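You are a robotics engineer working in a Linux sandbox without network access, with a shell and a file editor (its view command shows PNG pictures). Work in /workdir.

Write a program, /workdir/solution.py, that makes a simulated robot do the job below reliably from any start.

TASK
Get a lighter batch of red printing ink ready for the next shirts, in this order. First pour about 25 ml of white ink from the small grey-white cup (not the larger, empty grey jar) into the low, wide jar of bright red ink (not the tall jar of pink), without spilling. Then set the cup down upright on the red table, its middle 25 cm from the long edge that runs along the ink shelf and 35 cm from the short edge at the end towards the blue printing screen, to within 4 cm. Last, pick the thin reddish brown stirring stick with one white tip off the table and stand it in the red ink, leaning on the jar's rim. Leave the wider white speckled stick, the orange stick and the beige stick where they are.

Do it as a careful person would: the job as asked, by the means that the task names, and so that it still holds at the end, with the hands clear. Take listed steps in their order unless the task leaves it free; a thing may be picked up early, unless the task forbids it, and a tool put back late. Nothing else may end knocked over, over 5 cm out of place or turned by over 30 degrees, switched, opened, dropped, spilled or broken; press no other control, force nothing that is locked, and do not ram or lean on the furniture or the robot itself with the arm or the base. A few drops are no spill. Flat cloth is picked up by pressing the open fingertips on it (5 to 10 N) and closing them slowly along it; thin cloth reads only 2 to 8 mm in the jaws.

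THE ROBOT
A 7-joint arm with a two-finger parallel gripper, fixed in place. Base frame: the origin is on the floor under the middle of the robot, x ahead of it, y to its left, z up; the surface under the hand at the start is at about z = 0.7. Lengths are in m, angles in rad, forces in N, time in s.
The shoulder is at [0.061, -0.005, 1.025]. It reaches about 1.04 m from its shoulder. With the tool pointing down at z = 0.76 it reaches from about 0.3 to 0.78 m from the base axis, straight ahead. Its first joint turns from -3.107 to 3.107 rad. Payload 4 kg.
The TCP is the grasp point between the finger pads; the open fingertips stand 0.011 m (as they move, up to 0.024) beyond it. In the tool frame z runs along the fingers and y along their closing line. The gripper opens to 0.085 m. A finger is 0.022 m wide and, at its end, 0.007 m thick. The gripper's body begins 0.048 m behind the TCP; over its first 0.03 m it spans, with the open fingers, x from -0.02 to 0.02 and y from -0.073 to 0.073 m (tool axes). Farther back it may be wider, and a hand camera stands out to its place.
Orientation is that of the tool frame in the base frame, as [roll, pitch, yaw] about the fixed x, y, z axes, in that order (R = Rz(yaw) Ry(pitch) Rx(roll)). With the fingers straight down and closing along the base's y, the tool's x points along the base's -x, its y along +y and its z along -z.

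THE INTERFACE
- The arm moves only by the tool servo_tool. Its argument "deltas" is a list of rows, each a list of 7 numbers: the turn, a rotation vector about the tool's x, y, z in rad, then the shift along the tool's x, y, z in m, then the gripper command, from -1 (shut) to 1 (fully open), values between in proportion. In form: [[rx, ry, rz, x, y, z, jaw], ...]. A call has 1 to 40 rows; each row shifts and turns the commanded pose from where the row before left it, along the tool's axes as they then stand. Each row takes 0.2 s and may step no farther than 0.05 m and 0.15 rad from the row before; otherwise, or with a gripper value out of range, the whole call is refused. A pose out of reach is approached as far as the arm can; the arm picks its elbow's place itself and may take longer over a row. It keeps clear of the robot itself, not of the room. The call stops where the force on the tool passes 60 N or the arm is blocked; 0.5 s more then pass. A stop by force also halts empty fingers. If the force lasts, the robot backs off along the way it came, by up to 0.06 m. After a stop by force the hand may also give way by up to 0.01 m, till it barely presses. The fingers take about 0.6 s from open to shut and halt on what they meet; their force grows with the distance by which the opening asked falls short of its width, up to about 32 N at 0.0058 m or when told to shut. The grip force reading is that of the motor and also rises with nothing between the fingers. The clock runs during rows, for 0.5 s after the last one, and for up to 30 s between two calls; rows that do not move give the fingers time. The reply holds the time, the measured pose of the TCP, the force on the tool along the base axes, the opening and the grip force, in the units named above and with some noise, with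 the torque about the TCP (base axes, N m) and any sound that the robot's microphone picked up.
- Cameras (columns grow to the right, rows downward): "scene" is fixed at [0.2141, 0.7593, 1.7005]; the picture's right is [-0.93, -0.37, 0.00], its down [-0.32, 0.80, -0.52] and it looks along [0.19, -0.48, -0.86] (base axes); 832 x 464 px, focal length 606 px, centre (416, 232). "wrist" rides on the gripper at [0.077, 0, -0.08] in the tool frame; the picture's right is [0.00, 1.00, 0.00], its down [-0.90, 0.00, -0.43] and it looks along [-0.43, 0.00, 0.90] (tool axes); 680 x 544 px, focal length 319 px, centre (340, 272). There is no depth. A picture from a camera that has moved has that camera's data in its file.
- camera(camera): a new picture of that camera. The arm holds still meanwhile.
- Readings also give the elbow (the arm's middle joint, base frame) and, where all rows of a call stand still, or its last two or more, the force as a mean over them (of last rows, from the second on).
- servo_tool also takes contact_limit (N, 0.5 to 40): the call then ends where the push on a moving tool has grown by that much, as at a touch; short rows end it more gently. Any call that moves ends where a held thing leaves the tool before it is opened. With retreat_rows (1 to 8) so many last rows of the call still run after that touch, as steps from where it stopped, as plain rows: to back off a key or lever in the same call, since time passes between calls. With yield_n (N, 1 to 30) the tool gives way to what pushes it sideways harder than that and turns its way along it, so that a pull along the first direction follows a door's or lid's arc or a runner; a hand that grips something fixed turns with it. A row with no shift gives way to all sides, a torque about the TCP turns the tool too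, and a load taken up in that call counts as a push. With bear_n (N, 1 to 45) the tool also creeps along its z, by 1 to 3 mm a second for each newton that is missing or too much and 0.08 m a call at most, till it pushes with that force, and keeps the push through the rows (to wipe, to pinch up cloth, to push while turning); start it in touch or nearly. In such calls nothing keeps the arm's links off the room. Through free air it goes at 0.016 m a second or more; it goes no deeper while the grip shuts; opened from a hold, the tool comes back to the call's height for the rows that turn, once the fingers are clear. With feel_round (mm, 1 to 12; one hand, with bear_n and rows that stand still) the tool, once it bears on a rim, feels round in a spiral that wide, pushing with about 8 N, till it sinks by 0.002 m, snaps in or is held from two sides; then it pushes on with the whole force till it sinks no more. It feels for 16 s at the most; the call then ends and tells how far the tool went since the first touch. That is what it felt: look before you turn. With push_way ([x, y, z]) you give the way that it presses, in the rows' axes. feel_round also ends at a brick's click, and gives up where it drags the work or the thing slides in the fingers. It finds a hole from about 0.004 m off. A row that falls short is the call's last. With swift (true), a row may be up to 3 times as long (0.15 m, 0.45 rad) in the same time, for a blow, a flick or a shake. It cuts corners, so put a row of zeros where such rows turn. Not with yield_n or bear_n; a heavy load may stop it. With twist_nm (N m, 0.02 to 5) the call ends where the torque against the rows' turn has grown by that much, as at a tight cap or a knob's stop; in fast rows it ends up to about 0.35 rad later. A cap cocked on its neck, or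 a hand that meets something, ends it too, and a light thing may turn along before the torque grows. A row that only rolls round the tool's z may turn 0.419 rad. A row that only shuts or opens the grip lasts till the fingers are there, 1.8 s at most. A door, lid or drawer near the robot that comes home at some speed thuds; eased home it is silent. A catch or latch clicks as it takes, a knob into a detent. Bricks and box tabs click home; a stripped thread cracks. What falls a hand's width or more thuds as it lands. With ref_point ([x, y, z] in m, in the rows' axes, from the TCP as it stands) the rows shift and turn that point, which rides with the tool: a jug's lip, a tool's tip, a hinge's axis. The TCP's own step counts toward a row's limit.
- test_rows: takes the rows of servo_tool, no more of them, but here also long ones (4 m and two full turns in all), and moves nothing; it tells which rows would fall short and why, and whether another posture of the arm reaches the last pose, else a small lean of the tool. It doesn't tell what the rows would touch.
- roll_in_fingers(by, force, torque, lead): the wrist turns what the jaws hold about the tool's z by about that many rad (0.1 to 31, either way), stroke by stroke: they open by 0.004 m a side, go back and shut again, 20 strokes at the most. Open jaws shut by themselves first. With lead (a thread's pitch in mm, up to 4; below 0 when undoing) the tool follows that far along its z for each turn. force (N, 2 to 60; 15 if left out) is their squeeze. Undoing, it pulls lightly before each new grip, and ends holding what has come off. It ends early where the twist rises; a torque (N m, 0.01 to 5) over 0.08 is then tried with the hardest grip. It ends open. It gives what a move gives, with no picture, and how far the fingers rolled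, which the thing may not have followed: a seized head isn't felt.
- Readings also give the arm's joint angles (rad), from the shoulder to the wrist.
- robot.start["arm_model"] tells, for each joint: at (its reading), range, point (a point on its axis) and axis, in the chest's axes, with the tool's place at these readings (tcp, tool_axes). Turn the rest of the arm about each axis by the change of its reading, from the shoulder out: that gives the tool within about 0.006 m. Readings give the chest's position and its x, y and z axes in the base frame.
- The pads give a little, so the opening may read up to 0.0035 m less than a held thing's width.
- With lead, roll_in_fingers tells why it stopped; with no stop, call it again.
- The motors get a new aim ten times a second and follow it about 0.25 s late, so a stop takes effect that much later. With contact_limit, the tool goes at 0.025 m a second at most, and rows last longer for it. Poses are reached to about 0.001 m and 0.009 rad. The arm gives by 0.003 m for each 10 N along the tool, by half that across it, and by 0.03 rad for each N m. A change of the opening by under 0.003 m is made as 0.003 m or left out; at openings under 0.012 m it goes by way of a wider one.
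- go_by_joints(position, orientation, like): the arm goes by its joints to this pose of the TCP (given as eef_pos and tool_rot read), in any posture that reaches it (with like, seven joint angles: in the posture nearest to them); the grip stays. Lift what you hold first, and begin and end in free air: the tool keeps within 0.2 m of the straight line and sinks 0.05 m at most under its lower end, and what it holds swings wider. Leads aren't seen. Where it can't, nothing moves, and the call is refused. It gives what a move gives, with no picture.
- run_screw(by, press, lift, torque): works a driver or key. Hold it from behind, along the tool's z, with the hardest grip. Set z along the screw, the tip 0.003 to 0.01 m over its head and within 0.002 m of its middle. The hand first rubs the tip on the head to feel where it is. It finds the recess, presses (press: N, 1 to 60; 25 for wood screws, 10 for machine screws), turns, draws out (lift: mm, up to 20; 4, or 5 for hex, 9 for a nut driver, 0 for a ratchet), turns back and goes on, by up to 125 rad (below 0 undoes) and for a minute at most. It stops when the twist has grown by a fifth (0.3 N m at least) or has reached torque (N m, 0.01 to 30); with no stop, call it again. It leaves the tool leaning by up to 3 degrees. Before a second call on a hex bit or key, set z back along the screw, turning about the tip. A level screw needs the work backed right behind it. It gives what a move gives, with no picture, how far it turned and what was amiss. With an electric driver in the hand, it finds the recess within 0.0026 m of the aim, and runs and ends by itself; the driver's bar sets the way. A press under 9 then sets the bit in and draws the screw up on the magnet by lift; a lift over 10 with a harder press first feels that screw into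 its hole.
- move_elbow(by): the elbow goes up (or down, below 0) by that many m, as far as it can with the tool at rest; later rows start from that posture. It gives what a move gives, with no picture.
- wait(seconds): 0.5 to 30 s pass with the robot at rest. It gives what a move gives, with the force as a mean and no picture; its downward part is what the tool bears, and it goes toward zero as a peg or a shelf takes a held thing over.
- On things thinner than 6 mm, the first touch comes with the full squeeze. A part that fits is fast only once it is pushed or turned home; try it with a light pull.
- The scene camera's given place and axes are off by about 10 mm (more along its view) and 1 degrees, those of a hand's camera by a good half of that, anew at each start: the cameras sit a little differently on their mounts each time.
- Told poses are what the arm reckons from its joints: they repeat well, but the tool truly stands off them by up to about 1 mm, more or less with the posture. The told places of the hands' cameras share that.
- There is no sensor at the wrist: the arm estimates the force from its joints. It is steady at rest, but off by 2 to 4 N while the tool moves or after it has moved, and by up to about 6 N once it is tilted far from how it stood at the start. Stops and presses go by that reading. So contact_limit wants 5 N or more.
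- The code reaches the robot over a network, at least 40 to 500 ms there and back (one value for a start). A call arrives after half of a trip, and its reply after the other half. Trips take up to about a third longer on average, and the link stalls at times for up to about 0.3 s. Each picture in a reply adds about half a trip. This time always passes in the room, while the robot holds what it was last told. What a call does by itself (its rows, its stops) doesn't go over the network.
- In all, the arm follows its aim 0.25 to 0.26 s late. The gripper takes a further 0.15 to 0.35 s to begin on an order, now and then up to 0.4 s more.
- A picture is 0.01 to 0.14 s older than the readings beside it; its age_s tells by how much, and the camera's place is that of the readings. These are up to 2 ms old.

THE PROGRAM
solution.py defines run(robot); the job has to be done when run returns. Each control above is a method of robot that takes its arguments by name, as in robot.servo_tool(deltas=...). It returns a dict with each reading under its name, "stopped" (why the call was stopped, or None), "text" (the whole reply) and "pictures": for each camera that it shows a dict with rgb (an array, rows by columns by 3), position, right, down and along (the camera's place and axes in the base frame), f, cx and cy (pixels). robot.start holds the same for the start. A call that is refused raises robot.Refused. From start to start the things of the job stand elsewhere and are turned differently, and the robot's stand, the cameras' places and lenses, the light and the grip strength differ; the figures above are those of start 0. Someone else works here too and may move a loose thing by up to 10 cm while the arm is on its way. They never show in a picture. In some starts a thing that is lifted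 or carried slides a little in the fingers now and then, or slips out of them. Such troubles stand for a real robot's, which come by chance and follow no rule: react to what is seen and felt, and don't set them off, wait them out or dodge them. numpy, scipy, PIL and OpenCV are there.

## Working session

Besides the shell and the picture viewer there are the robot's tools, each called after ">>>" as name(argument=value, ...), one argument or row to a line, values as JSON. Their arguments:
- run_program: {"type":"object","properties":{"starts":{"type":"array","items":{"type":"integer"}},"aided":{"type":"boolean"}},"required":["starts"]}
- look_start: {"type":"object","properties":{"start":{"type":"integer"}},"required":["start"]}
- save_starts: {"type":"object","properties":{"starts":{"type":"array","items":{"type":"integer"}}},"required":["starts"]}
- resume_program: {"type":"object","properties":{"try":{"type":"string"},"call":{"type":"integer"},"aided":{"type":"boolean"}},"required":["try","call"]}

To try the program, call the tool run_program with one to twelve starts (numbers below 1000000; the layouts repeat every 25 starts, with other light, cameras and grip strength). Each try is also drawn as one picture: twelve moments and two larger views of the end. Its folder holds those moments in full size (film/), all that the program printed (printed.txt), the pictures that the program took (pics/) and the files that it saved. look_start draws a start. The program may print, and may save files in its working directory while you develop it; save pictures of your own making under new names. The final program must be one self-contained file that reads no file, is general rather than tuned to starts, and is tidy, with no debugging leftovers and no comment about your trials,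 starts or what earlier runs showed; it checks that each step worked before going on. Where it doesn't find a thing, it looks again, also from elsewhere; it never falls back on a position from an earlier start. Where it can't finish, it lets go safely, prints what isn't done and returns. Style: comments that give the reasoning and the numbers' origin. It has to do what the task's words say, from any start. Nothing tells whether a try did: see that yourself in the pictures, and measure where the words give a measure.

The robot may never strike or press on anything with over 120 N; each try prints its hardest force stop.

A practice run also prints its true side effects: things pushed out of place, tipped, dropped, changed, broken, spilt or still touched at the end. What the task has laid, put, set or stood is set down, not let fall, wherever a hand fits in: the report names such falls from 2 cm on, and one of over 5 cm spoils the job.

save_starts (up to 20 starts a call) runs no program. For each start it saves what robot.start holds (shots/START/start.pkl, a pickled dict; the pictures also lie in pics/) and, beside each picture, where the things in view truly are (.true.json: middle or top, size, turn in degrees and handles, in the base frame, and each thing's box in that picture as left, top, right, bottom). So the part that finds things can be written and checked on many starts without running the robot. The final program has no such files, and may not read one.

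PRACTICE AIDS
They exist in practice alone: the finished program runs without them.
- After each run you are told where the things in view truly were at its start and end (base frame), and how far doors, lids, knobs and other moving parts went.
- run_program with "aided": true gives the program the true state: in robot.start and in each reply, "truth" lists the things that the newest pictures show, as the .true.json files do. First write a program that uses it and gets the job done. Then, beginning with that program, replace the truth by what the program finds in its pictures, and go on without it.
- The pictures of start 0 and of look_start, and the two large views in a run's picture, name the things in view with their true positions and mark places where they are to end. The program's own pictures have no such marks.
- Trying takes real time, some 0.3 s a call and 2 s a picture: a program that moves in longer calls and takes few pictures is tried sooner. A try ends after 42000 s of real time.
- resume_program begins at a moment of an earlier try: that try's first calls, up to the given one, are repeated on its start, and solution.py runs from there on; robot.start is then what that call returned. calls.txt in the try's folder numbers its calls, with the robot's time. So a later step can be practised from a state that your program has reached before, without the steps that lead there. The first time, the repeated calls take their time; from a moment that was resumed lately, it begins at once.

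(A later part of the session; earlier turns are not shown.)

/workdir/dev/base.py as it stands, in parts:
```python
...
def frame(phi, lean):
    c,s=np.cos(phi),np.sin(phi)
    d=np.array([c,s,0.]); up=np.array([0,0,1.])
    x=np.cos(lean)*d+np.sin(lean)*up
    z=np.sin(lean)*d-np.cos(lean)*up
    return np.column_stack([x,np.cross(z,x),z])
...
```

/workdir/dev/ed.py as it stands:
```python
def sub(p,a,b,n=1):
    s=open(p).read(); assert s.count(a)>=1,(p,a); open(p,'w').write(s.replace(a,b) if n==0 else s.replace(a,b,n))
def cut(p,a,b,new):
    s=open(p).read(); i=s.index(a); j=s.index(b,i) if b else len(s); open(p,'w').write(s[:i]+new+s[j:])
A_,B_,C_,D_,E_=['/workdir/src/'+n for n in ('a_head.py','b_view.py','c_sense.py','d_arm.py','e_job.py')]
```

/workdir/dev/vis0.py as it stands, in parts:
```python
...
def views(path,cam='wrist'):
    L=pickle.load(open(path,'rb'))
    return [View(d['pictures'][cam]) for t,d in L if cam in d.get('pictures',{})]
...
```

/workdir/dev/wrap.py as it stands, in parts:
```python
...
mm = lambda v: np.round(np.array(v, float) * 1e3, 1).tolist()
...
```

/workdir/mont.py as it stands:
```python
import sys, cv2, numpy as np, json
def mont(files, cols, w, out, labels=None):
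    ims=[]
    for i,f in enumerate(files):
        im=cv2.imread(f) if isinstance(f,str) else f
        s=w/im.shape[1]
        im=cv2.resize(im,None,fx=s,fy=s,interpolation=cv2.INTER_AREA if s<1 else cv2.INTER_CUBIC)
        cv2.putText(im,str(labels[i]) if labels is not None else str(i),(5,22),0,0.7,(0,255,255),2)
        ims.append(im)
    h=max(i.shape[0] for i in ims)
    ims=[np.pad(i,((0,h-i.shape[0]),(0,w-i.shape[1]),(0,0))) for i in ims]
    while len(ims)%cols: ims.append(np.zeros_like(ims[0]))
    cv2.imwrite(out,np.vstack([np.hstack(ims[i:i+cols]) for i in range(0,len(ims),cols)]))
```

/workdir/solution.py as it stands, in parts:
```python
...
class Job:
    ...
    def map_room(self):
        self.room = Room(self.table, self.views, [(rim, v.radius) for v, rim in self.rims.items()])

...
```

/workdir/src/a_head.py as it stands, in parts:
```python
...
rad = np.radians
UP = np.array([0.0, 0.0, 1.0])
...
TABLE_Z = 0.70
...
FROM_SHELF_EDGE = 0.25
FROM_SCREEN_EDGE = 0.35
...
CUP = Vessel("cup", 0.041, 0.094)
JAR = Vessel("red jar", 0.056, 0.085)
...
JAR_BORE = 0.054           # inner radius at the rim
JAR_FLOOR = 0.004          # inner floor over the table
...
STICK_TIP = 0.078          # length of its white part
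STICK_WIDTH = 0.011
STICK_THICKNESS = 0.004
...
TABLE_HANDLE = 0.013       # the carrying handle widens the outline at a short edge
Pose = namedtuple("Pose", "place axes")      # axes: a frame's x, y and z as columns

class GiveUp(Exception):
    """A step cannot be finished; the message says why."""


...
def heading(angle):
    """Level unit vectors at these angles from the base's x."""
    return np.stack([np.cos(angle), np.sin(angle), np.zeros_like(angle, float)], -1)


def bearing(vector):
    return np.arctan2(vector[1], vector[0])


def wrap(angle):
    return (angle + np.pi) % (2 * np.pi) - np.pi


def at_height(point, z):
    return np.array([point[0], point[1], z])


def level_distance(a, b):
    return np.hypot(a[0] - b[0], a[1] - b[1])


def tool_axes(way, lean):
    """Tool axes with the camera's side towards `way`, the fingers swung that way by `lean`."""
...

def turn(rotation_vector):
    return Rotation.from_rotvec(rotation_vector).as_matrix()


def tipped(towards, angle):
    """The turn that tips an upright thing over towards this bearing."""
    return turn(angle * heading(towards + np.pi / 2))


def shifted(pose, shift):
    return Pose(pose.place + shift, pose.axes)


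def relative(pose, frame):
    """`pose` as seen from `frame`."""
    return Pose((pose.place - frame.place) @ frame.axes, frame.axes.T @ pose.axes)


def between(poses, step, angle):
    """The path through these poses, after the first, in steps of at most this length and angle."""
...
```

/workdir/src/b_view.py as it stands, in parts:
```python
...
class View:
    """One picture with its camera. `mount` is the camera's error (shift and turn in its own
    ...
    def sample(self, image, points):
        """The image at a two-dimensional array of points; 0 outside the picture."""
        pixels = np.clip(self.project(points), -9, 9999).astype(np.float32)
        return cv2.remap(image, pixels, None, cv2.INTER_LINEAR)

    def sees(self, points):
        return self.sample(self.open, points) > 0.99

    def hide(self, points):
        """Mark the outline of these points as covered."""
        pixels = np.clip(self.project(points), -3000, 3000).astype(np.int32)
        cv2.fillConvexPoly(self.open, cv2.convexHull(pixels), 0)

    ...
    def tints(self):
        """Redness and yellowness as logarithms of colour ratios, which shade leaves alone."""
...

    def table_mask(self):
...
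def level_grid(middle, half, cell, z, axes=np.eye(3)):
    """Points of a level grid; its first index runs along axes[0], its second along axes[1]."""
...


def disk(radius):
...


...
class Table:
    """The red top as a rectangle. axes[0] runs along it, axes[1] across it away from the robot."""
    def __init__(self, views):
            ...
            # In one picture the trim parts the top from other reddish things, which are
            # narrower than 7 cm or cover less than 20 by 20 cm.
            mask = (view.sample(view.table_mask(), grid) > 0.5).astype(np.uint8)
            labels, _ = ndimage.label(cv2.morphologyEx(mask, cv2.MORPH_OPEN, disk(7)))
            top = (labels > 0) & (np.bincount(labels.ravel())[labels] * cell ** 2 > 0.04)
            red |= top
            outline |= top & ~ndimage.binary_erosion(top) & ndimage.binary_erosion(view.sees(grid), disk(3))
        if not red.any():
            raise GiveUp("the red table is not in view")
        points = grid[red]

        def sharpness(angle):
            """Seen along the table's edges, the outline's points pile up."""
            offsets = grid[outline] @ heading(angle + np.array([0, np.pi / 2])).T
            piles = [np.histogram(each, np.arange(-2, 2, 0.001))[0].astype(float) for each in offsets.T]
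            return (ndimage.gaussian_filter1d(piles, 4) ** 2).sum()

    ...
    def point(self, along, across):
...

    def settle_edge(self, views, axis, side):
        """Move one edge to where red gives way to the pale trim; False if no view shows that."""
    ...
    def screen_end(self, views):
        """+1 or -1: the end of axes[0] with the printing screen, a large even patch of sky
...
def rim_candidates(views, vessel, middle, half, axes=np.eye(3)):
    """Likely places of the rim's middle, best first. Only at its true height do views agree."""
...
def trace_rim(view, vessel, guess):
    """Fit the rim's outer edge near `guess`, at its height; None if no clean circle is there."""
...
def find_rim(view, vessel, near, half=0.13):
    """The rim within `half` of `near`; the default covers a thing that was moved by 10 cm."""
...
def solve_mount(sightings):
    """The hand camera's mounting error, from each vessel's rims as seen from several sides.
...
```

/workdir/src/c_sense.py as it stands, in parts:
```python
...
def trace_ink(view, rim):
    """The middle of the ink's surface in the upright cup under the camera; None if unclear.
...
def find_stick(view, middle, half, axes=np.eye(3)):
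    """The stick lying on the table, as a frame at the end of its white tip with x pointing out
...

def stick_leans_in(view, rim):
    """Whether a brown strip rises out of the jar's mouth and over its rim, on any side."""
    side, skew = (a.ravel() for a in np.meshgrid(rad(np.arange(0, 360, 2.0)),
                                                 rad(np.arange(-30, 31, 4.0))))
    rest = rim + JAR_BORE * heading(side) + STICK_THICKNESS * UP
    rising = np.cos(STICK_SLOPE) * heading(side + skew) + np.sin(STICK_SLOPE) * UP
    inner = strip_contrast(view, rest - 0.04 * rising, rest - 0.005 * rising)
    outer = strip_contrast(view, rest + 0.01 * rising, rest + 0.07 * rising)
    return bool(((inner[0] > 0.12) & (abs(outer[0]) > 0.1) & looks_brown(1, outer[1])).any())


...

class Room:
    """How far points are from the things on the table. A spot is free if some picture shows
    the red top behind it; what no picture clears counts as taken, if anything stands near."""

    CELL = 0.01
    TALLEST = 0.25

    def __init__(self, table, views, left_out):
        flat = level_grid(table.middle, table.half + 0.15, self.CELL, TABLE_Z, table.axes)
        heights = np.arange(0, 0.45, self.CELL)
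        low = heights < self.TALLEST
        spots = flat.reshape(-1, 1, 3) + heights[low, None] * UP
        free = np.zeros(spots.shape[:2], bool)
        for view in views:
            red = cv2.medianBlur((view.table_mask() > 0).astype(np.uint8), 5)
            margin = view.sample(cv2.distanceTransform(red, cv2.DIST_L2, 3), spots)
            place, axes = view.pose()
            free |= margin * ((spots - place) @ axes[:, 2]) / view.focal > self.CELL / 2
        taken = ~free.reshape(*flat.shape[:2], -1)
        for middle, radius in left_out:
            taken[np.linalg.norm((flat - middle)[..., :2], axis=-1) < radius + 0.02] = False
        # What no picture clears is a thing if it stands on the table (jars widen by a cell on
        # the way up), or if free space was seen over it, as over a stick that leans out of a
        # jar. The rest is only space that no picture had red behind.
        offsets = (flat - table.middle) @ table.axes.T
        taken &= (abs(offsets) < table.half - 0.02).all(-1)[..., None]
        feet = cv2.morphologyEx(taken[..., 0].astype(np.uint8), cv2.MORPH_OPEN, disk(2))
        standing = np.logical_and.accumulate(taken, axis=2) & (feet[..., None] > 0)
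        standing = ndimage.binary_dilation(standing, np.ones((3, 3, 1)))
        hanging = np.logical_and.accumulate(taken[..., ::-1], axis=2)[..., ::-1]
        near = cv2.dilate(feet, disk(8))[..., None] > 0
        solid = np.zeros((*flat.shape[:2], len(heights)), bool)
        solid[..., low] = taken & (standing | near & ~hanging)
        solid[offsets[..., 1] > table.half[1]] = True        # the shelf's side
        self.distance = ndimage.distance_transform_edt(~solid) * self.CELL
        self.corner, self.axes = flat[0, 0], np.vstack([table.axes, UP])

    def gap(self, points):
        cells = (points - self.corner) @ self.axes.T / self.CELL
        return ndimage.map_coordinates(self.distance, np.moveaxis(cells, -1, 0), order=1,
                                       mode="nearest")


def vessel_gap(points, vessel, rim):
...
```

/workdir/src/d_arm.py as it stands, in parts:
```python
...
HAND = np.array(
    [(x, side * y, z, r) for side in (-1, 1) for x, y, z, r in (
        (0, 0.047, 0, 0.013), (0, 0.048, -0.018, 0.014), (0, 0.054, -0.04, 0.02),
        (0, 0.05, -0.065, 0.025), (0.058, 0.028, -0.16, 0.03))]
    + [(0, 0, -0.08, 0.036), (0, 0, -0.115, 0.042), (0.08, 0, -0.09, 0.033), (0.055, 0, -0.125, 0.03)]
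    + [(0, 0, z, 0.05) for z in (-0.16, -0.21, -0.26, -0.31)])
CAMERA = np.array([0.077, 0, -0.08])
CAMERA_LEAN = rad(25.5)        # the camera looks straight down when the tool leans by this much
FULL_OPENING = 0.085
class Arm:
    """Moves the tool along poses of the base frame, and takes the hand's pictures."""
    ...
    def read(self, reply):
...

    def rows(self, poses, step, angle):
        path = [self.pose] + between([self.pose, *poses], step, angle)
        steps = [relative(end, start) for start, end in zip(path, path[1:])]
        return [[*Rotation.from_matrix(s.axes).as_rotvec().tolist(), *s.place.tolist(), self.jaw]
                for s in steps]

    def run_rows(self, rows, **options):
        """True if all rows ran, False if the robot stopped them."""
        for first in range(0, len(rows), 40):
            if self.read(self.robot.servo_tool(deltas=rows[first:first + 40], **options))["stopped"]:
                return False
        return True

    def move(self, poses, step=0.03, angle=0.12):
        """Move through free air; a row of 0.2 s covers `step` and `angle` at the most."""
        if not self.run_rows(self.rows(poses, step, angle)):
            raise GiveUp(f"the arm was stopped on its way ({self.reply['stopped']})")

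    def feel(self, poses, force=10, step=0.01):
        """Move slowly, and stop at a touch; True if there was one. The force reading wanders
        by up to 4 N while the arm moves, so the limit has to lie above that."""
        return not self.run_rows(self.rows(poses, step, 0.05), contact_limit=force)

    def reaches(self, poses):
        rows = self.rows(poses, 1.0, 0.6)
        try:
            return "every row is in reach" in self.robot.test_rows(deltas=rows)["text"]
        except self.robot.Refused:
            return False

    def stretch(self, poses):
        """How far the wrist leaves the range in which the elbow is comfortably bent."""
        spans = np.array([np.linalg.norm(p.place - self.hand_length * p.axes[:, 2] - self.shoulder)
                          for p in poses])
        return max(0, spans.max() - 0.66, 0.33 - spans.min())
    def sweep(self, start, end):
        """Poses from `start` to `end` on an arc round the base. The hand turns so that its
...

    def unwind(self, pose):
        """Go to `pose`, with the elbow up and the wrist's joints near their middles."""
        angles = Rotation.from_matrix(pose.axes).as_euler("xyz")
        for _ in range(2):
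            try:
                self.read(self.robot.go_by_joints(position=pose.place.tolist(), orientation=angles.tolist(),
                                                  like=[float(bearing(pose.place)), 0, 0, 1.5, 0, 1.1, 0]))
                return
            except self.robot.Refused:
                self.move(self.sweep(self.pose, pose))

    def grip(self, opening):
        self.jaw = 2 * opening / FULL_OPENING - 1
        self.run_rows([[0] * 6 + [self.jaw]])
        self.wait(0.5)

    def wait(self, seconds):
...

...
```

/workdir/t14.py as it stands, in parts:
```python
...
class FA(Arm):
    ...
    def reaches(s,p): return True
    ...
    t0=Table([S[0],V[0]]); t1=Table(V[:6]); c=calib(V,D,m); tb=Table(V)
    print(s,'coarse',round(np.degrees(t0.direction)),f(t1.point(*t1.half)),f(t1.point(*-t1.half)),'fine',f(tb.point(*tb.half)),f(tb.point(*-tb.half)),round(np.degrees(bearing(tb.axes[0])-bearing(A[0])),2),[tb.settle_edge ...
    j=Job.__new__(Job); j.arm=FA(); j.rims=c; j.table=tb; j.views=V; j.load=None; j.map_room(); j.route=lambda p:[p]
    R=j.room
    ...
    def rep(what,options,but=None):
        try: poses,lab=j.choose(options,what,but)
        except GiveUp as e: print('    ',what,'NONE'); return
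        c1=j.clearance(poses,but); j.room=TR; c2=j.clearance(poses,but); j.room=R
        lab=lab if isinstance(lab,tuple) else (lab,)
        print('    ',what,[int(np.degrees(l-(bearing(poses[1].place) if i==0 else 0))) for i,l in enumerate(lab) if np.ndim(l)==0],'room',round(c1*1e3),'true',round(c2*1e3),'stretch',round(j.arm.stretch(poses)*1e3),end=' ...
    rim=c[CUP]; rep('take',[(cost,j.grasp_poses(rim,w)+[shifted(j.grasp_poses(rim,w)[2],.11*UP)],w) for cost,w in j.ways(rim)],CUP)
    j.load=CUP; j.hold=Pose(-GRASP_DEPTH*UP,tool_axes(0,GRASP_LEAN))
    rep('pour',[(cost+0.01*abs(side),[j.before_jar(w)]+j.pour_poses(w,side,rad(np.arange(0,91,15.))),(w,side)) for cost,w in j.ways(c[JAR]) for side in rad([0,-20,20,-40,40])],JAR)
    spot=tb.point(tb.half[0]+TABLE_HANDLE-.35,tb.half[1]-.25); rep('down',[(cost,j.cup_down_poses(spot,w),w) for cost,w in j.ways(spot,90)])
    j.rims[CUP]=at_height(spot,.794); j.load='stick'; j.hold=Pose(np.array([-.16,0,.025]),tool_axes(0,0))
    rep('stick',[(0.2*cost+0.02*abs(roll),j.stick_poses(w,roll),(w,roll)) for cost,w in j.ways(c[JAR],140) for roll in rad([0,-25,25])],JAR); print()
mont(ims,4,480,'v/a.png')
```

View /workdir/v/a.png

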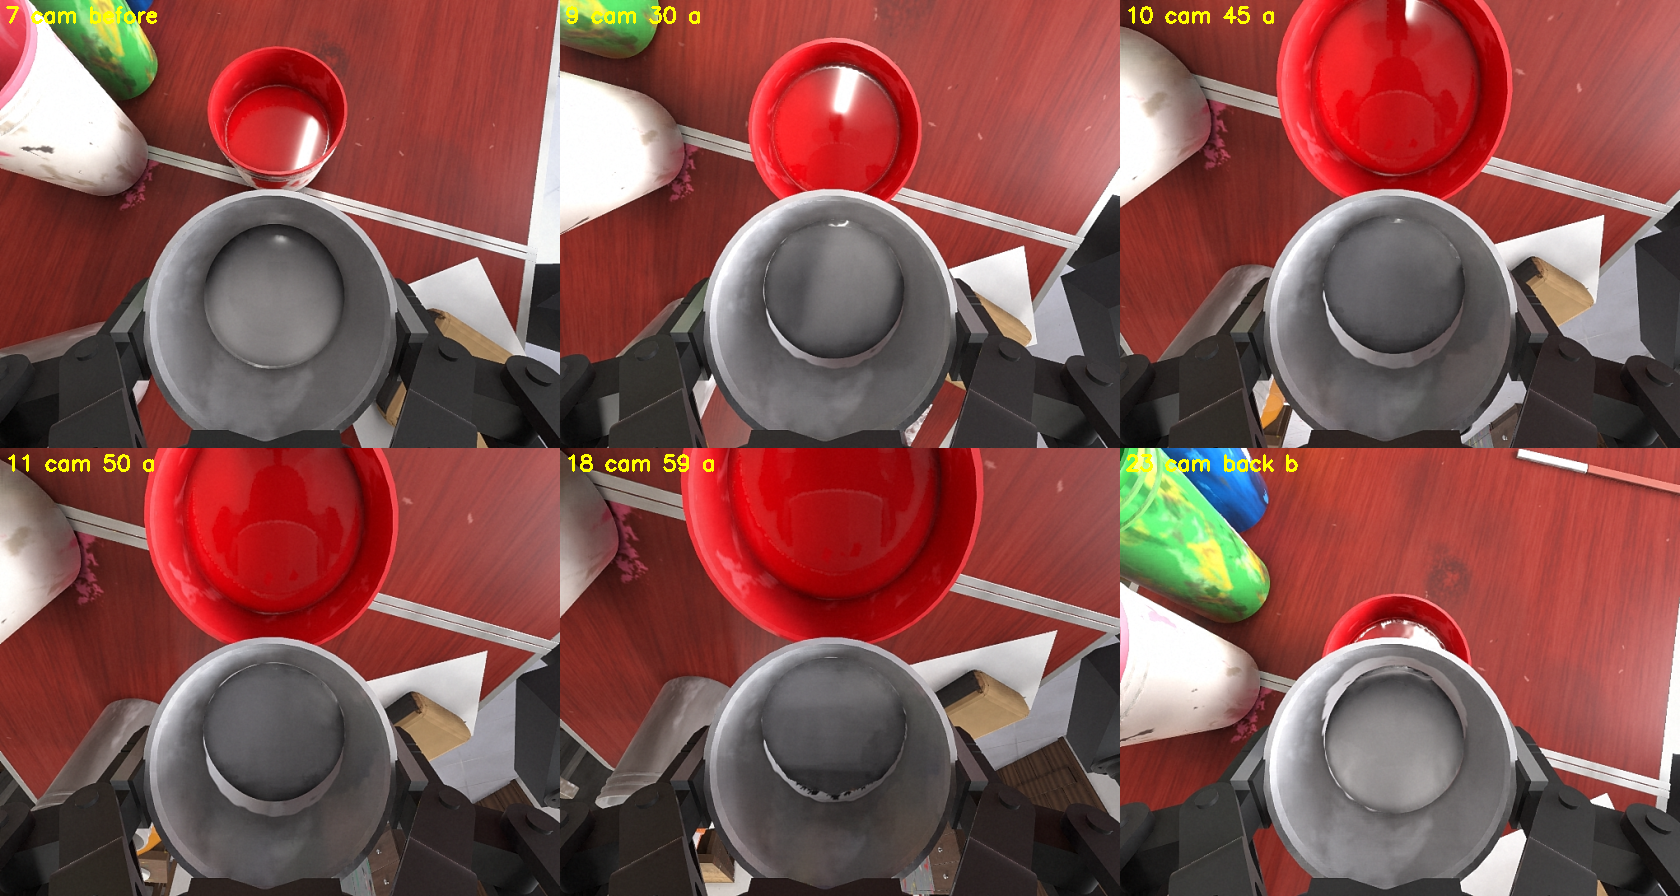

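```bash
cd /workdir && cp -r src /tmp/src_old && cat > /tmp/e.py <<'EOF'
import sys; sys.path.insert(0,'/workdir/dev')
from ed import *
sub(A_,'''class GiveUp(Exception):
    """A step cannot be finished; the message says why."""
''','''class Retry(Exception):
    """A step went wrong in a way that a fresh look and another go may mend."""


class GiveUp(Exception):
    """A step cannot be finished; the message says why."""
''')
sub(A_,'\n\n\n\n\ndef turn','\n\n\ndef turn')
sub(A_,'''def relative(pose, frame):''','''def raised(pose, z):
    return Pose(at_height(pose.place, max(pose.place[2], z)), pose.axes)


def relative(pose, frame):''')
cut(C_,'class Room:','    def gap(self','''class Room:
    """How far points are from the things on the table. A spot is free if some picture shows
    the red top behind it."""

    CELL = 0.01
    TALLEST = 0.25

    def __init__(self, table, views, left_out):
        flat = level_grid(table.middle, table.half + 0.15, self.CELL, TABLE_Z, table.axes)
        levels = np.arange(45)
        spots = flat.reshape(-1, 1, 3) + self.CELL * levels[:, None] * UP
        free = np.tile(levels * self.CELL >= self.TALLEST, (len(spots), 1))
        for view in views:
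            red = cv2.medianBlur((view.table_mask() > 0).astype(np.uint8), 5)
            margin = view.sample(cv2.distanceTransform(red, cv2.DIST_L2, 3), spots)
            place, axes = view.pose()
            free |= margin * ((spots - place) @ axes[:, 2]) / view.focal > self.CELL / 2
        taken = ~free.reshape(*flat.shape[:2], -1)
        for middle, radius in left_out:
            taken[np.linalg.norm((flat - middle)[..., :2], axis=-1) < radius + 0.02] = False
        offsets = (flat - table.middle) @ table.axes.T
        taken &= (abs(offsets) < table.half - 0.02).all(-1)[..., None]

        # No picture clears the space right over a thing's middle, so each thing gets the
        # height of the lower third of its columns. Jars widen by a cell on the way up.
        columns = np.logical_and.accumulate(taken, axis=2).sum(2)
        things, count = ndimage.label(ndimage.binary_opening(columns > 0, disk(2)))
        tops = np.array([0] + [np.percentile(columns[things == n], 33) for n in range(1, count + 1)])
        solid = levels < ndimage.grey_dilation(tops[things], size=3)[..., None]

        # Sticks lean up to 7 cm out of jars; they hang together with them, lower than 15 cm.
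        tall = solid[..., 8]
        near = ndimage.binary_dilation(tall, disk(7))[..., None] & (levels > 5) & (levels < 15)
        solid = ndimage.binary_propagation(solid & tall[..., None], np.ones((3, 3, 3)), taken & near) | solid
        solid[offsets[..., 1] > table.half[1]] = True        # the shelf's side
        self.distance = ndimage.distance_transform_edt(~solid) * self.CELL
        self.corner, self.axes = flat[0, 0], np.vstack([table.axes, UP])

''')
sub(C_,'''def stick_leans_in(view, rim):''','''def white_begins(view, stick):
    """Where the stick's brown part turns white, seen from close by with the stick roughly in
    this frame; None if unseen. The white part's width in the picture tells its distance."""
    cell = 0.00025
    along, across = np.arange(-0.04, 0.04, cell) - STICK_TIP, np.arange(-0.02, 0.02, cell)
    grid = stick.place + np.stack(np.broadcast_arrays(along[:, None], across, STICK_THICKNESS), -1) @ stick.axes.T
    green = view.sample(view.rgb[..., 1], grid)
    pale = (green > max(60, green.max() / 2)) & (view.sample(view.tints[0], grid) < 0.22)
    labels, count = ndimage.label(pale)
    for label in range(1, count + 1):
        rows = np.flatnonzero((labels == label).sum(1) * cell > 0.7 * STICK_WIDTH)
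        if len(rows) * cell < 0.008 or rows[0] == 0:
            continue
        first = (labels == label)[rows[8:32]]          # 2 to 8 mm into the white
        width = np.median(first.sum(1)) * cell
        if width < 1.5 * STICK_WIDTH:
            camera = view.pose()[0]
            seen = grid[rows[0], int(np.nonzero(first)[1].mean())]
            return camera + (seen - camera) * STICK_WIDTH / width
    return None


def stick_leans_in(view, rim):''')
cut(D_,'    def rows(self','    def reaches(self','''    def rows(self, poses, step, angle):
        path = [self.pose] + between([self.pose, *poses], step, angle)
        steps = [relative(end, start) for start, end in zip(path, path[1:])]
        return [[*Rotation.from_matrix(s.axes).as_rotvec().tolist(), *s.place.tolist(), self.jaw]
                for s in steps]

    def run_rows(self, rows, **options):
        """Why the rows ended early; None if they all ran."""
        for first in range(0, len(rows), 40):
            reply = self.read(self.robot.servo_tool(deltas=rows[first:first + 40], **options))
            if reply["stopped"] or "out of reach" in reply["text"]:
                return reply["stopped"] or "out of reach"
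        return None

    def move(self, poses, step=0.02, angle=0.1):
        """Move through free air; a row of 0.2 s covers `step` and `angle` at the most."""
        reason = self.run_rows(self.rows(poses, step, angle))
        if reason:
            raise Retry(f"the arm did not get there ({reason})")

    def feel(self, poses, force=10, step=0.005):
        """Move slowly, and stop at a touch; True if there was one. The force reading wanders
        by up to 4 N while the arm moves, so the limit has to lie above that."""
        reason = self.run_rows(self.rows(poses, step, 0.05), contact_limit=force)
        if reason and "force" not in reason:
            raise Retry(f"the arm did not get there ({reason})")
        return bool(reason)

    def rise(self, z):
        """Straight up to this height, or as far as the arm reaches."""
        if self.pose.place[2] < z - 0.005:
            self.run_rows(self.rows([raised(self.pose, z)], 0.02, 0.1))

''')
cut(D_,'    def unwind(self','    def grip(self','''    def jump(self, pose):
        """Go to `pose` by the joints, with the elbow up and the wrist unwound; False if the arm
        cannot. The tool may sink by 5 cm on the way, so this is for high over the table."""
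        azimuth = bearing(pose.place)
        like = [azimuth, 0.3, 0, 1.5, 0, 1.1, wrap(bearing(pose.axes[:, 1]) + np.pi / 2 - azimuth)]
        try:
            reply = self.robot.go_by_joints(
                position=pose.place.tolist(), like=np.array(like).tolist(),
                orientation=Rotation.from_matrix(pose.axes).as_euler("xyz").tolist())
        except self.robot.Refused:
            return False
        return not self.read(reply)["stopped"]

''')
EOF
python /tmp/e.py
cat > src/e_job.py <<'EOF'


# ---------------------------------------------------------------- the job

CLEAR_Z = TABLE_Z + 0.29       # 7 cm over the tallest things on the table
# Leaning by 40 degrees, the palm stays behind the cup, and the hand ends as far the other
# way when the cup is tipped. The pads sit just under the rim.
GRASP_LEAN = rad(40)
GRASP_DEPTH = 0.017
CARRY_HEIGHT = 0.11            # clears the red jar by 2.5 cm
# Foot near the far wall, shaft on the near rim: 0.12 m of the stick lie inside the jar, which
# is more than half, so it rests. The grip has to be outside of the jar.
STICK_FOOT = 0.038
STICK_SLOPE = np.arctan2(JAR.height - JAR_FLOOR, STICK_FOOT + JAR_BORE)
STICK_GRIP = 0.16

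# What the hand may hold, as balls (x, y, z, radius) in its own frame. The cup's frame sits in
# the middle of its rim, the stick's under the end of its white tip.
STICK = "stick"
BALLS = {CUP: np.array([(*(0.034 * heading(a) - depth * UP), 0.008)
                        for a in rad(np.arange(0, 360, 30.0)) for depth in (0.007, 0.047, 0.087)]),
         STICK: np.array([(-s, 0, 0.002, 0.007) for s in np.linspace(0.005, 0.21, 15)])}


class Job:
    def __init__(self, robot):
        self.robot = robot
        self.arm = Arm(robot)
        self.views = []            # pictures with an empty hand
        self.rims = {}             # vessel: the middle of its rim, as last seen standing
        self.stick = None          # its frame, as last seen lying
        self.load = None           # CUP, STICK or None
        self.hold = None           # the tool's pose in the load's frame
        self.taken_at = None       # the tool's pose when it closed on the load
        self.poured = 0.0

    # ------------------------------------------------------------ looking

    def look(self):
        view = self.arm.look()
        if self.load is CUP:
            rim, axes = self.load_pose()
            view.hide(rim + 1.08 * CUP.radius * heading(rad(np.arange(0, 360, 15.0))) @ axes.T)
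        elif self.load is None:
            self.views.append(view)
        return view

    def look_from(self, poses):
        """A picture from the first of these high poses that the arm can get to."""
        self.arm.rise(CLEAR_Z)
        for pose in poses:
            if self.load and self.arm.reaches(self.route(pose)):
                self.travel(pose)
                return self.look()
            if not self.load and self.arm.jump(pose):
                return self.look()
        raise Retry("the arm cannot get to a place to look from")

    def look_towards(self, azimuth, lean=GRASP_LEAN):
        """A wide picture from half way out; a held cup stays upright. Far to the side the arm
        meets its own stand, so there the hand turns instead."""
        return self.look_from([Pose(at_height(0.49 * heading(share * azimuth), TABLE_Z + 0.49),
                                    tool_axes(azimuth, lean)) for share in (1, 0.8, 0.6, 0.4)])

    def fan(self):
        """Three pictures that cover the table between them."""
        return [self.look_towards(self.towards_table + aside) for aside in rad([-35, 0, 35])]

    def look_at(self, target, swing=0.0, beyond=0.0, height=0.4):
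        """A close picture with an empty hand, turned by `swing` from straight outward. The
        camera stands `beyond` the target, or as near to that as the arm reaches with ease."""
        outward, way = heading(bearing(target)), bearing(target) + swing
        camera = at_height(target, TABLE_Z + height) + beyond * heading(way)
        options = []
        for back in np.arange(-0.09, 0.16, 0.015):
            axes = tool_axes(way - swing * max(back, 0) / 0.3, CAMERA_LEAN + np.arctan2(back, 0.3))
            pose = Pose(camera - back * outward - axes @ CAMERA, axes)
            options.append((self.arm.stretch([pose]) + 0.1 * abs(back), back, pose))
        return self.look_from([pose for *_, pose in sorted(options)])

    def search(self, vessel, views):
        """Take the vessel's place from pictures of the whole table."""
        found = rim_candidates(views, vessel, self.table.middle, self.table.half, self.table.axes)
        if found and found[0][0] > 0.3:
            self.rims[vessel] = found[0][1]
            return True
        return False

    def search_again(self, vessel):
        if not self.search(vessel, self.fan()):
            raise Retry(f"the {vessel.name} does not stand anywhere in view")

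    def see(self, vessel, view):
        """Take the vessel's place from this picture; how far it is from the last, None if unseen."""
        rim = find_rim(view, vessel, self.rims[vessel])
        if rim is None:
            return None
        moved = level_distance(rim.middle, self.rims[vessel])
        self.rims[vessel] = rim.middle
        return moved

    def confirm(self, vessel, within):
        """Look from where the hand is whether the vessel still stands where the plan has it."""
        moved = self.see(vessel, self.look())
        if moved is None or moved > within:
            raise Retry(f"the {vessel.name} is not where it was")

    def locate(self, vessel):
        """A fresh fix on the vessel from above, with an empty hand; returns the picture."""
        for swing in rad([0, 40, -40]):
            view = self.look_at(self.rims[vessel], swing)
            if self.see(vessel, view) is not None:
                return view
            self.search_again(vessel)
        raise Retry(f"the {vessel.name}'s rim cannot be made out")

    def survey(self):
        start = self.robot.start["pictures"]
        self.views = self.views or [self.arm.view(start["wrist"])]
        try:
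            self.towards_table = Table([View(start["scene"], np.zeros(6)), *self.views]).direction
        except Retry:
            self.towards_table = bearing(self.arm.pose.place)
        self.fan()
        self.table = Table(self.views)
        self.towards_table = bearing(self.table.middle)
        for vessel in (CUP, JAR):
            if not self.search(vessel, self.views):
                self.search_again(vessel)
        self.calibrate()
        self.find_spot()
        for swing in rad([-45, 45]):
            self.look_at(self.spot, swing, beyond=0.08)
        self.room = Room(self.table, self.views, [(rim, v.radius) for v, rim in self.rims.items()])

    def calibrate(self):
        """Solve for the hand camera's mounting error from views all round both vessels."""
        for vessel in (JAR, CUP):
            for swing in rad([0, -60, 60]):
                self.see(vessel, self.look_at(self.rims[vessel], swing, beyond=0.07))
        sightings = {vessel: list(filter(None, (find_rim(view, vessel, rim, 0.03) for view in self.views)))
                     for vessel, rim in self.rims.items()}
        # Sightings from before a vessel was moved do not fit in; the worst go one by one.
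        while min(map(len, sightings.values())) >= 4:
            mount, circles, misses = solve_mount(sightings)
            vessel = max(misses, key=lambda v: max(misses[v]))
            if max(misses[vessel]) < 0.0008:
                self.arm.mount[:] = mount
                self.rims = circles
                return
            del sightings[vessel][np.argmax(misses[vessel])]
        del self.views[1:]
        raise Retry("the views of the cup and the jar do not agree")

    def find_spot(self):
        """Where the cup is to stand. The shelf lies along the edge away from the robot."""
        table = self.table = Table(self.views)
        end = table.screen_end(self.views)
        for side in (1, -1, 0.7, -0.7):
            if not end:
                corner = table.point(side * (table.half[0] + 0.25), table.half[1])
                end = table.screen_end([self.look_towards(bearing(corner), rad(65))])
        if not end:
            raise Retry("the blue printing screen is not in view")
        for axis, side, aim in ((0, end, (end, 0)), (1, 1, (-0.3 * end, 1))):
            if not table.settle_edge(self.views, axis, side):
                self.look_at(table.point(*table.half * aim), beyond=-0.2, height=0.5)
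                if not table.settle_edge(self.views, axis, side):
                    raise Retry("the table's edges cannot be made out")
        self.spot = table.point(end * (table.half[0] + TABLE_HANDLE - FROM_SCREEN_EDGE),
                                table.half[1] - FROM_SHELF_EDGE)

    # ------------------------------------------------------------ planning

    def load_pose(self):
        axes = self.arm.pose.axes @ self.hold.axes.T
        return Pose(self.arm.pose.place - axes @ self.hold.place, axes)

    def carrying(self, place, axes):
        """The tool's pose that puts the load's frame here."""
        return Pose(place + axes @ self.hold.place, axes @ self.hold.axes)

    def clearance(self, poses, target=None):
        """The least gap between the hand or its load and the things around, along these poses.
        The load may come as near to `target` as it likes, and so may an empty hand."""
        parts = [(HAND, None if self.load else target)]
        if self.load:
            own = BALLS[self.load]
            parts.append((np.column_stack([(own[:, :3] - self.hold.place) @ self.hold.axes, own[:, 3]]), target))
        path, gaps = poses[:1] + between(poses, 0.02, 0.15), []
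        for balls, allowed in parts:
            points = np.array([pose.place + balls[:, :3] @ pose.axes.T for pose in path])
            gaps += [(self.room.gap(points) - balls[:, 3]).min()]
            gaps += [(vessel_gap(points, vessel, rim) - balls[:, 3]).min()
                     for vessel, rim in self.rims.items() if vessel not in (allowed, self.load)]
        return min(gaps)

    def route(self, goal):
        """Up, across at the lowest height that is clear, and down: what is carried low falls little."""
        for level in TABLE_Z + np.array([0, 0.19, 0.23, 0.27, 0.31, 0.36]):
            across = self.arm.sweep(raised(self.arm.pose, level), raised(goal, level))
            if self.clearance(across) > 0.015:
                break
        return across + [goal]

    def choose(self, options, what, target=None):
        """Of (cost, poses, label) options, the one with room to spare that the arm can follow.
        More than 3 cm of room gains nothing; costs are in the same measure."""
        ranked = []
        for cost, poses, label in options:
            stretch = self.arm.stretch(poses)
            room = self.clearance(poses, target) if stretch < 0.07 else -1
            if room > 0:
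                ranked.append((cost + stretch / 2 - min(room, 0.03), len(ranked), poses, label))
        for *_, poses, label in sorted(ranked)[:40]:
            if self.arm.reaches(self.route(poses[0]) + poses[1:]):
                return poses, label
        raise Retry(f"there is no room or no reach to {what}")

    @staticmethod
    def ways(place):
        """Bearings for the hand at this place, each with a small cost for being turned aside."""
        return [(0.006 * swing ** 2, bearing(place) + swing) for swing in rad(np.arange(-140, 141, 10.0))]

    def travel(self, goal):
        self.arm.move(self.route(goal))

    # ------------------------------------------------------------ holding and letting go

    def close_on(self, load, frame, opening):
        self.arm.grip(opening)
        self.load, self.hold, self.taken_at = load, relative(self.arm.pose, frame), self.arm.pose

    def holds(self):
        """Whether the jaws are kept open by the load; the pads give by up to 3.5 mm."""
        width = 2 * CUP.radius if self.load is CUP else STICK_WIDTH
        return self.load is not None and abs(self.arm.opening - width + 0.0015) < 0.0035

    def let_go(self):
        """Open, draw the fingers back along themselves, and go up."""
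        if self.load is CUP:
            self.rims[CUP] = at_height(self.load_pose().place, TABLE_Z + CUP.height)
        self.load = None
        self.arm.grip(min(self.arm.opening + 0.02, FULL_OPENING))
        if self.arm.pose.place[2] < CLEAR_Z - 0.05:
            back = shifted(self.arm.pose, -0.05 * self.arm.pose.axes[:, 2])
            self.arm.run_rows(self.arm.rows([back], 0.008, 0.1))
            self.arm.rise(CLEAR_Z)
        self.arm.grip(FULL_OPENING)

    def put_back(self):
        """Set the load down where it was taken, or else where the hand is."""
        try:
            self.travel(shifted(self.taken_at, 0.03 * UP))
            self.arm.feel([shifted(self.taken_at, -0.005 * UP)], 6, 0.003)
        except Retry:
            down = Pose(at_height(self.arm.pose.place, self.taken_at.place[2] - 0.005), self.arm.pose.axes)
            self.arm.run_rows(self.arm.rows([down], 0.005, 0.1), contact_limit=6)
        self.let_go()

    def recover(self):
        """Get to where any step can start afresh: with the load held high, or the hand clear."""
        self.arm.wait(1)
        if self.holds():
            self.arm.rise(self.taken_at.place[2] + CARRY_HEIGHT)
        else:
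            self.let_go()

    # ------------------------------------------------------------ the cup

    @staticmethod
    def grasp_poses(rim, way):
        """Above, behind and at the grasp, and lifted. The way in is level, so that the cup's
        round wall meets the pads gently if it is off the middle."""
        grasp = Pose(rim - GRASP_DEPTH * UP, tool_axes(way, GRASP_LEAN))
        behind = shifted(grasp, -0.035 * heading(way))
        return [shifted(behind, CARRY_HEIGHT * UP), behind, grasp, shifted(grasp, CARRY_HEIGHT * UP)]

    def take_cup(self):
        self.locate(CUP)
        options = [(cost, self.grasp_poses(self.rims[CUP], way), way) for cost, way in self.ways(self.rims[CUP])]
        (above, behind, *_), way = self.choose(options, "take the cup", CUP)
        self.travel(above)
        self.confirm(CUP, 0.006)
        if self.arm.feel([behind]):
            raise Retry("the hand met something beside the cup")
        self.confirm(CUP, 0.006)
        _, behind, grasp, lifted = self.grasp_poses(self.rims[CUP], way)
        if self.arm.feel([behind, grasp]):
            raise Retry("the fingers met the cup")
        self.close_on(CUP, Pose(self.rims[CUP], turn(way * UP)), 2 * CUP.radius - 0.006)
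        self.check_cup()
        self.arm.move([lifted], step=0.01)
        self.check_cup()

    def check_cup(self):
        """Measure how the upright cup sits in the fingers, and where its ink stands."""
        if not self.holds():
            raise Retry("the cup is not in the fingers")
        view = self.arm.look()
        guess, axes = self.load_pose()
        for drop in (0, 0.006, 0.012):
            found = trace_rim(view, CUP, guess - drop * UP)
            if found:
                # The rim's size in the picture tells how far under the camera it is.
                camera = view.pose()[0]
                rim = camera + (found.middle - camera) * CUP.radius / found.radius
                self.ink = trace_ink(view, rim)
                self.hold = relative(self.arm.pose, Pose(rim, axes))
                return
        self.put_back()
        raise Retry("the cup does not sit in the fingers as it should")

    def pour_poses(self, way, side, tilts):
        """The cup tipped about its lip, which stays over the jar's middle, as low as leaves
        14 mm between the cup's wall or foot and the jar's rim."""
        towards = heading(way + side)
        poses = []
        for tilt in tilts:
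            tip = tipped(way + side, tilt)
            rise = max(0, min(CUP.height * np.cos(tilt), JAR_BORE / np.tan(tilt + 1e-6)))
            lip = self.rims[JAR] + (rise + 0.014) * UP - 0.005 * towards
            poses.append(self.carrying(lip - CUP.radius * tip @ towards, tip @ turn(way * UP)))
        return poses

    def before_jar(self, way):
        """From here the camera sees the whole jar over the upright cup."""
        place = at_height(self.rims[JAR] - 0.14 * heading(way), TABLE_Z + CUP.height + CARRY_HEIGHT)
        return self.carrying(place, turn(way * UP))

    def reach_jar(self):
        """Bring the cup in front of the jar. Returns the hand's bearing, and how far aside from
        it the cup is to tip: that keeps the wrist nearer to the robot if the jar stands far out."""
        options = [(cost + 0.01 * abs(side),
                    [self.before_jar(way)] + self.pour_poses(way, side, rad(np.arange(0, 91, 15.0))),
                    (way, side))
                   for cost, way in self.ways(self.rims[JAR]) for side in rad([0, -20, 20, -40, 40])]
        poses, plan = self.choose(options, "pour", JAR)
        self.travel(poses[0])
        self.check_cup()
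        moved = self.see(JAR, self.look())
        if moved is None:
            self.search_again(JAR)
        if moved is None or moved > 0.01:
            raise Retry("the red jar is not where it was")
        return plan

    def pour(self):
        if self.load is not CUP:
            self.take_cup()
        way, side = self.reach_jar()

    def cup_down_poses(self, spot, way):
        standing = self.carrying(at_height(spot, TABLE_Z + CUP.height), turn(way * UP))
        return [shifted(standing, CARRY_HEIGHT * UP), standing, shifted(standing, -0.05 * standing.axes[:, 2])]

    def cup_stands_on_spot(self):
        self.locate(CUP)
        return level_distance(self.rims[CUP], self.spot) < 0.025

    def set_cup_down(self):
        if self.load is not CUP:
            if self.cup_stands_on_spot():
                return
            self.take_cup()
        # The spot is given to within 4 cm; a third of that may be spent on keeping clear.
        spots = [self.spot, *(self.spot + 0.013 * heading(rad(np.arange(0, 360, 60.0))))]
        options = [(cost + level_distance(spot, self.spot) / 2, self.cup_down_poses(spot, way), (spot, way))
                   for spot in spots for cost, way in self.ways(spot)]
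        (above, standing, _), plan = self.choose(options, "set the cup down")
        self.travel(above)
        self.check_cup()
        self.arm.move([shifted(self.cup_down_poses(*plan)[1], 0.02 * UP)], step=0.015)
        self.check_cup()
        standing = self.cup_down_poses(*plan)[1]
        if not self.arm.feel([shifted(standing, 0.01 * UP), shifted(standing, -0.012 * UP)], 6, 0.003):
            raise Retry("the table did not take the cup")
        self.let_go()
        if not self.cup_stands_on_spot():
            raise Retry("the cup does not stand on its spot")

    # ------------------------------------------------------------ the stick

    def search_stick(self, views):
        for view in reversed(views):
            stick = find_stick(view, self.table.middle, self.table.half, self.table.axes)
            if stick:
                return stick
        return None

    def locate_stick(self):
        near = self.stick or self.search_stick(self.views) or self.search_stick(self.fan())
        if near:
            self.stick = self.search_stick([self.look_at(near.place - 0.06 * near.axes[:, 0])])
        if not near or not self.stick:
            self.stick = self.search_stick(self.fan())
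            raise Retry("the stick does not lie where it was looked for")

    def take_stick(self):
        self.locate_stick()
        stick = self.stick
        ready = Pose(stick.place - STICK_GRIP * stick.axes[:, 0] + 0.04 * UP,
                     tool_axes(bearing(stick.axes[:, 0]), 0))
        above = shifted(ready, CARRY_HEIGHT * UP)
        self.choose([(0, [above, ready], None)], "take the stick")
        self.arm.grip(0.03)
        self.travel(above)
        self.arm.move([ready], step=0.015)
        mark = white_begins(self.arm.look(), stick)
        if mark is None or level_distance(mark, stick.place - STICK_TIP * stick.axes[:, 0]) > 0.007:
            raise Retry("the stick is not where it was")
        # The stick is only 4 mm thick, so the fingers close along the table's felt height.
        if not self.arm.feel([shifted(ready, -0.03 * UP)], 7, 0.003):
            raise Retry("the fingers did not reach the table")
        self.close_on(STICK, stick, 0)
        self.check_stick()
        self.arm.move([above], step=0.01)
        self.check_stick()

    def check_stick(self):
        """Measure how the stick sits in the fingers: it can slide along them and pivot between them."""
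        if not self.holds():
            raise Retry("the stick is not in the fingers")
        mark = white_begins(self.arm.look(), self.load_pose())
        if mark is None:
            self.put_back()
            raise Retry("the stick does not sit in the fingers as it should")
        self.mark = (mark - self.arm.pose.place) @ self.arm.pose.axes

    def stick_poses(self, way, roll):
        """Level over the jar, where the camera sees it; tipped over it; the tip just over its
        floor; the tip near the far wall and the shaft 2 mm over the rim; the hand drawn back."""
        rim = self.rims[JAR]

        def pose(forward, up, slope, roll):
            axes = tipped(way, slope) @ turn(way * UP) @ turn([roll, 0, 0])
            return self.carrying(rim + forward * heading(way) + up * UP, axes)

        floor, steep = JAR_FLOOR - JAR.height, STICK_SLOPE + rad(10)
        rest = pose(STICK_FOOT, floor + 0.002, STICK_SLOPE, roll)
        return [pose(0.11, 0.07, 0, roll), pose(0.02, 0.04, steep, roll), pose(0.02, floor + 0.008, steep, roll),
                rest, shifted(rest, -0.05 * rest.axes[:, 2])]

    def stand_stick(self):
        if self.load is not STICK:
            if stick_leans_in(self.locate(JAR), self.rims[JAR]):
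                return
            self.take_stick()
        options = [(0.2 * cost + 0.02 * abs(roll), self.stick_poses(way, roll), (way, roll))
                   for cost, way in self.ways(self.rims[JAR]) for roll in rad([0, -20, 20, -35, 35])]
        poses, plan = self.choose(options, "stand the stick in the jar", JAR)
        self.travel(poses[0])
        self.check_stick()
        moved = self.see(JAR, self.look())
        if moved is None:
            self.search_again(JAR)
        if moved is None or moved > 0.01:
            raise Retry("the red jar is not where it was")
        _, over, inside, rest, _ = self.stick_poses(*plan)
        self.arm.move([over])
        self.arm.feel([inside, rest])
        self.arm.look()
        self.let_go()
        if not stick_leans_in(self.locate(JAR), self.rims[JAR]):
            raise Retry("the stick does not lean in the jar")

    # ------------------------------------------------------------ all of it

    def attempt(self, step):
        """Run a step until it works. Each step starts from what the hand holds and sees."""
        for _ in range(8):
            try:
                return step()
            except Retry as trouble:
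                reason = str(trouble)
                print(f"Setback: {reason}.")
                self.recover()
        raise GiveUp(reason)


def run(robot):
    job = Job(robot)
    steps = [(job.survey, "finding the things"), (job.pour, "pouring the white ink"),
             (job.set_cup_down, "setting the cup down"), (job.stand_stick, "standing the stick in the ink")]
    try:
        while steps:
            job.attempt(steps[0][0])
            del steps[0]
    except (GiveUp, Retry, robot.Refused) as trouble:
        print(f"Stopped: {trouble}. Not done: {', '.join(name for _, name in steps)}.")
        if job.load:
            job.put_back()
EOF
python - <<'EOF'
import sys; sys.path.insert(0,'/workdir/dev')
from ed import *
sub(B_,'raise GiveUp("the red table','raise Retry("the red table')
s=open('t14.py').read()
s=s.replace("j.map_room();","j.room=Room(tb,V,[(r,v.radius) for v,r in c.items()]);").replace("except GiveUp","except Retry").replace("j.ways(spot,90)","j.ways(spot)").replace("j.ways(c[JAR],140)","j.ways(c[JAR])").replace("j.load='stick'","j.load=STICK").replace("j.grasp_poses(rim,w)+[shifted(j.grasp_poses(rim,w)[2],.11*UP)]","j.grasp_poses(rim,w)").replace("rad([0,-25,25])","rad([0,-20,20,-35,35])")
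s=s.replace("    print(s,'coarse'","    print(s,'r',[round(np.hypot(*r[:2]),2) for r in c.values()],end=''); 0 and print(s,'coarse'")
open('t14.py','w').write(s)
EOF
time python t14.py
```

```text
0 r [np.float64(0.59), np.float64(0.59)]     take [-10] room 31 true 51 stretch 0     pour [-74, 0] room 34 true 34 stretch 0     down [10] room 28 true 24 stretch 0     stick [75, 0] room 27 true 27 stretch 0
2 r [np.float64(0.59), np.float64(0.74)]     take [-10] room 14 true 41 stretch 0     pour [-43, -40] room 12 true 12 stretch 0     down [0] room 23 true 25 stretch 0     stick [-84, 20] room 22 true 22 stretch 0
3 r [np.float64(0.35), np.float64(0.52)]     take [95] room 33 true 39 stretch 0     pour [-54, 0] room 34 true 34 stretch 0     down [10] room 15 true 19 stretch 0     stick [0, 0] room 27 true 27 stretch 0
4 r [np.float64(0.78), np.float64(0.79)]     take [0] room 39 true 49 stretch 0     pour [-53, -40] room 12 true 12 stretch 6     down [-10] room 12 true 12 stretch 0     stick [-94, 20] room 22 true 22 stretch 0
5 r [np.float64(0.43), np.float64(0.62)]     take [-64] room 34 true 75 stretch 0     pour [-43, -20] room 26 true 26 stretch 0     down [-20] room 30 true 30 stretch 0     stick [-85, 0] room 27 true 27 stretch 0
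6 r [np.float64(0.61), np.float64(0.5)]     take [21] room 27 true 42 stretch 0     pour [-54, 0] room 34 true 34 stretch 0     down [0] room 20 true 19 stretch 0     stick [0, 0] room 27 true 27 stretch 0
7 r [np.float64(0.52), np.float64(0.63)]     take [-53] room 17 true 72 stretch 0     pour [-43, -20] room 26 true 26 stretch 0     down [39] room 28 true 26 stretch 0     stick [-85, 0] room 27 true 27 stretch 0
8 r [np.float64(0.42), np.float64(0.61)]     take [-64] room 59 true 87 stretch 0     pour [-74, 0] room 34 true 34 stretch 1     down [0] room 26 true 26 stretch 0     stick [-75, 0] room 27 true 27 stretch 0
9 r [np.float64(0.66), np.float64(0.62)]     take [-62] room 26 true 28 stretch 0     pour [-84, 0] room 34 true 34 stretch 0     down [29] room 27 true 24 stretch 0     stick [-85, 0] room 27 true 27 stretch 0
10 r [np.float64(0.59), np.float64(0.6)]     take [0] room 30 true 63 stretch 0     pour [-74, 0] room 34 true 34 stretch 0     down [0] room 11 true 27 stretch 0     stick [-75, 0] room 27 true 27 stretch 0
11 r [np.float64(0.52), np.float64(0.69)]     take [-42] room 17 true 55 stretch 0     pour [-63, -20] room 23 true 26 stretch 0     down [10] room 3 true 3 stretch 0     stick [85, -20] room 22 true 22 stretch 0
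12 r [np.float64(0.66), np.float64(0.64)]     take [10] room 31 true 53 stretch 0     pour [-53, -20] room 26 true 26 stretch 0     down [-10] room 2 true 14 stretch 0     stick [-95, 0] room 27 true 27 stretch 0
real	0m27.790s
user	0m29.827s
sys	0m0.745s
```

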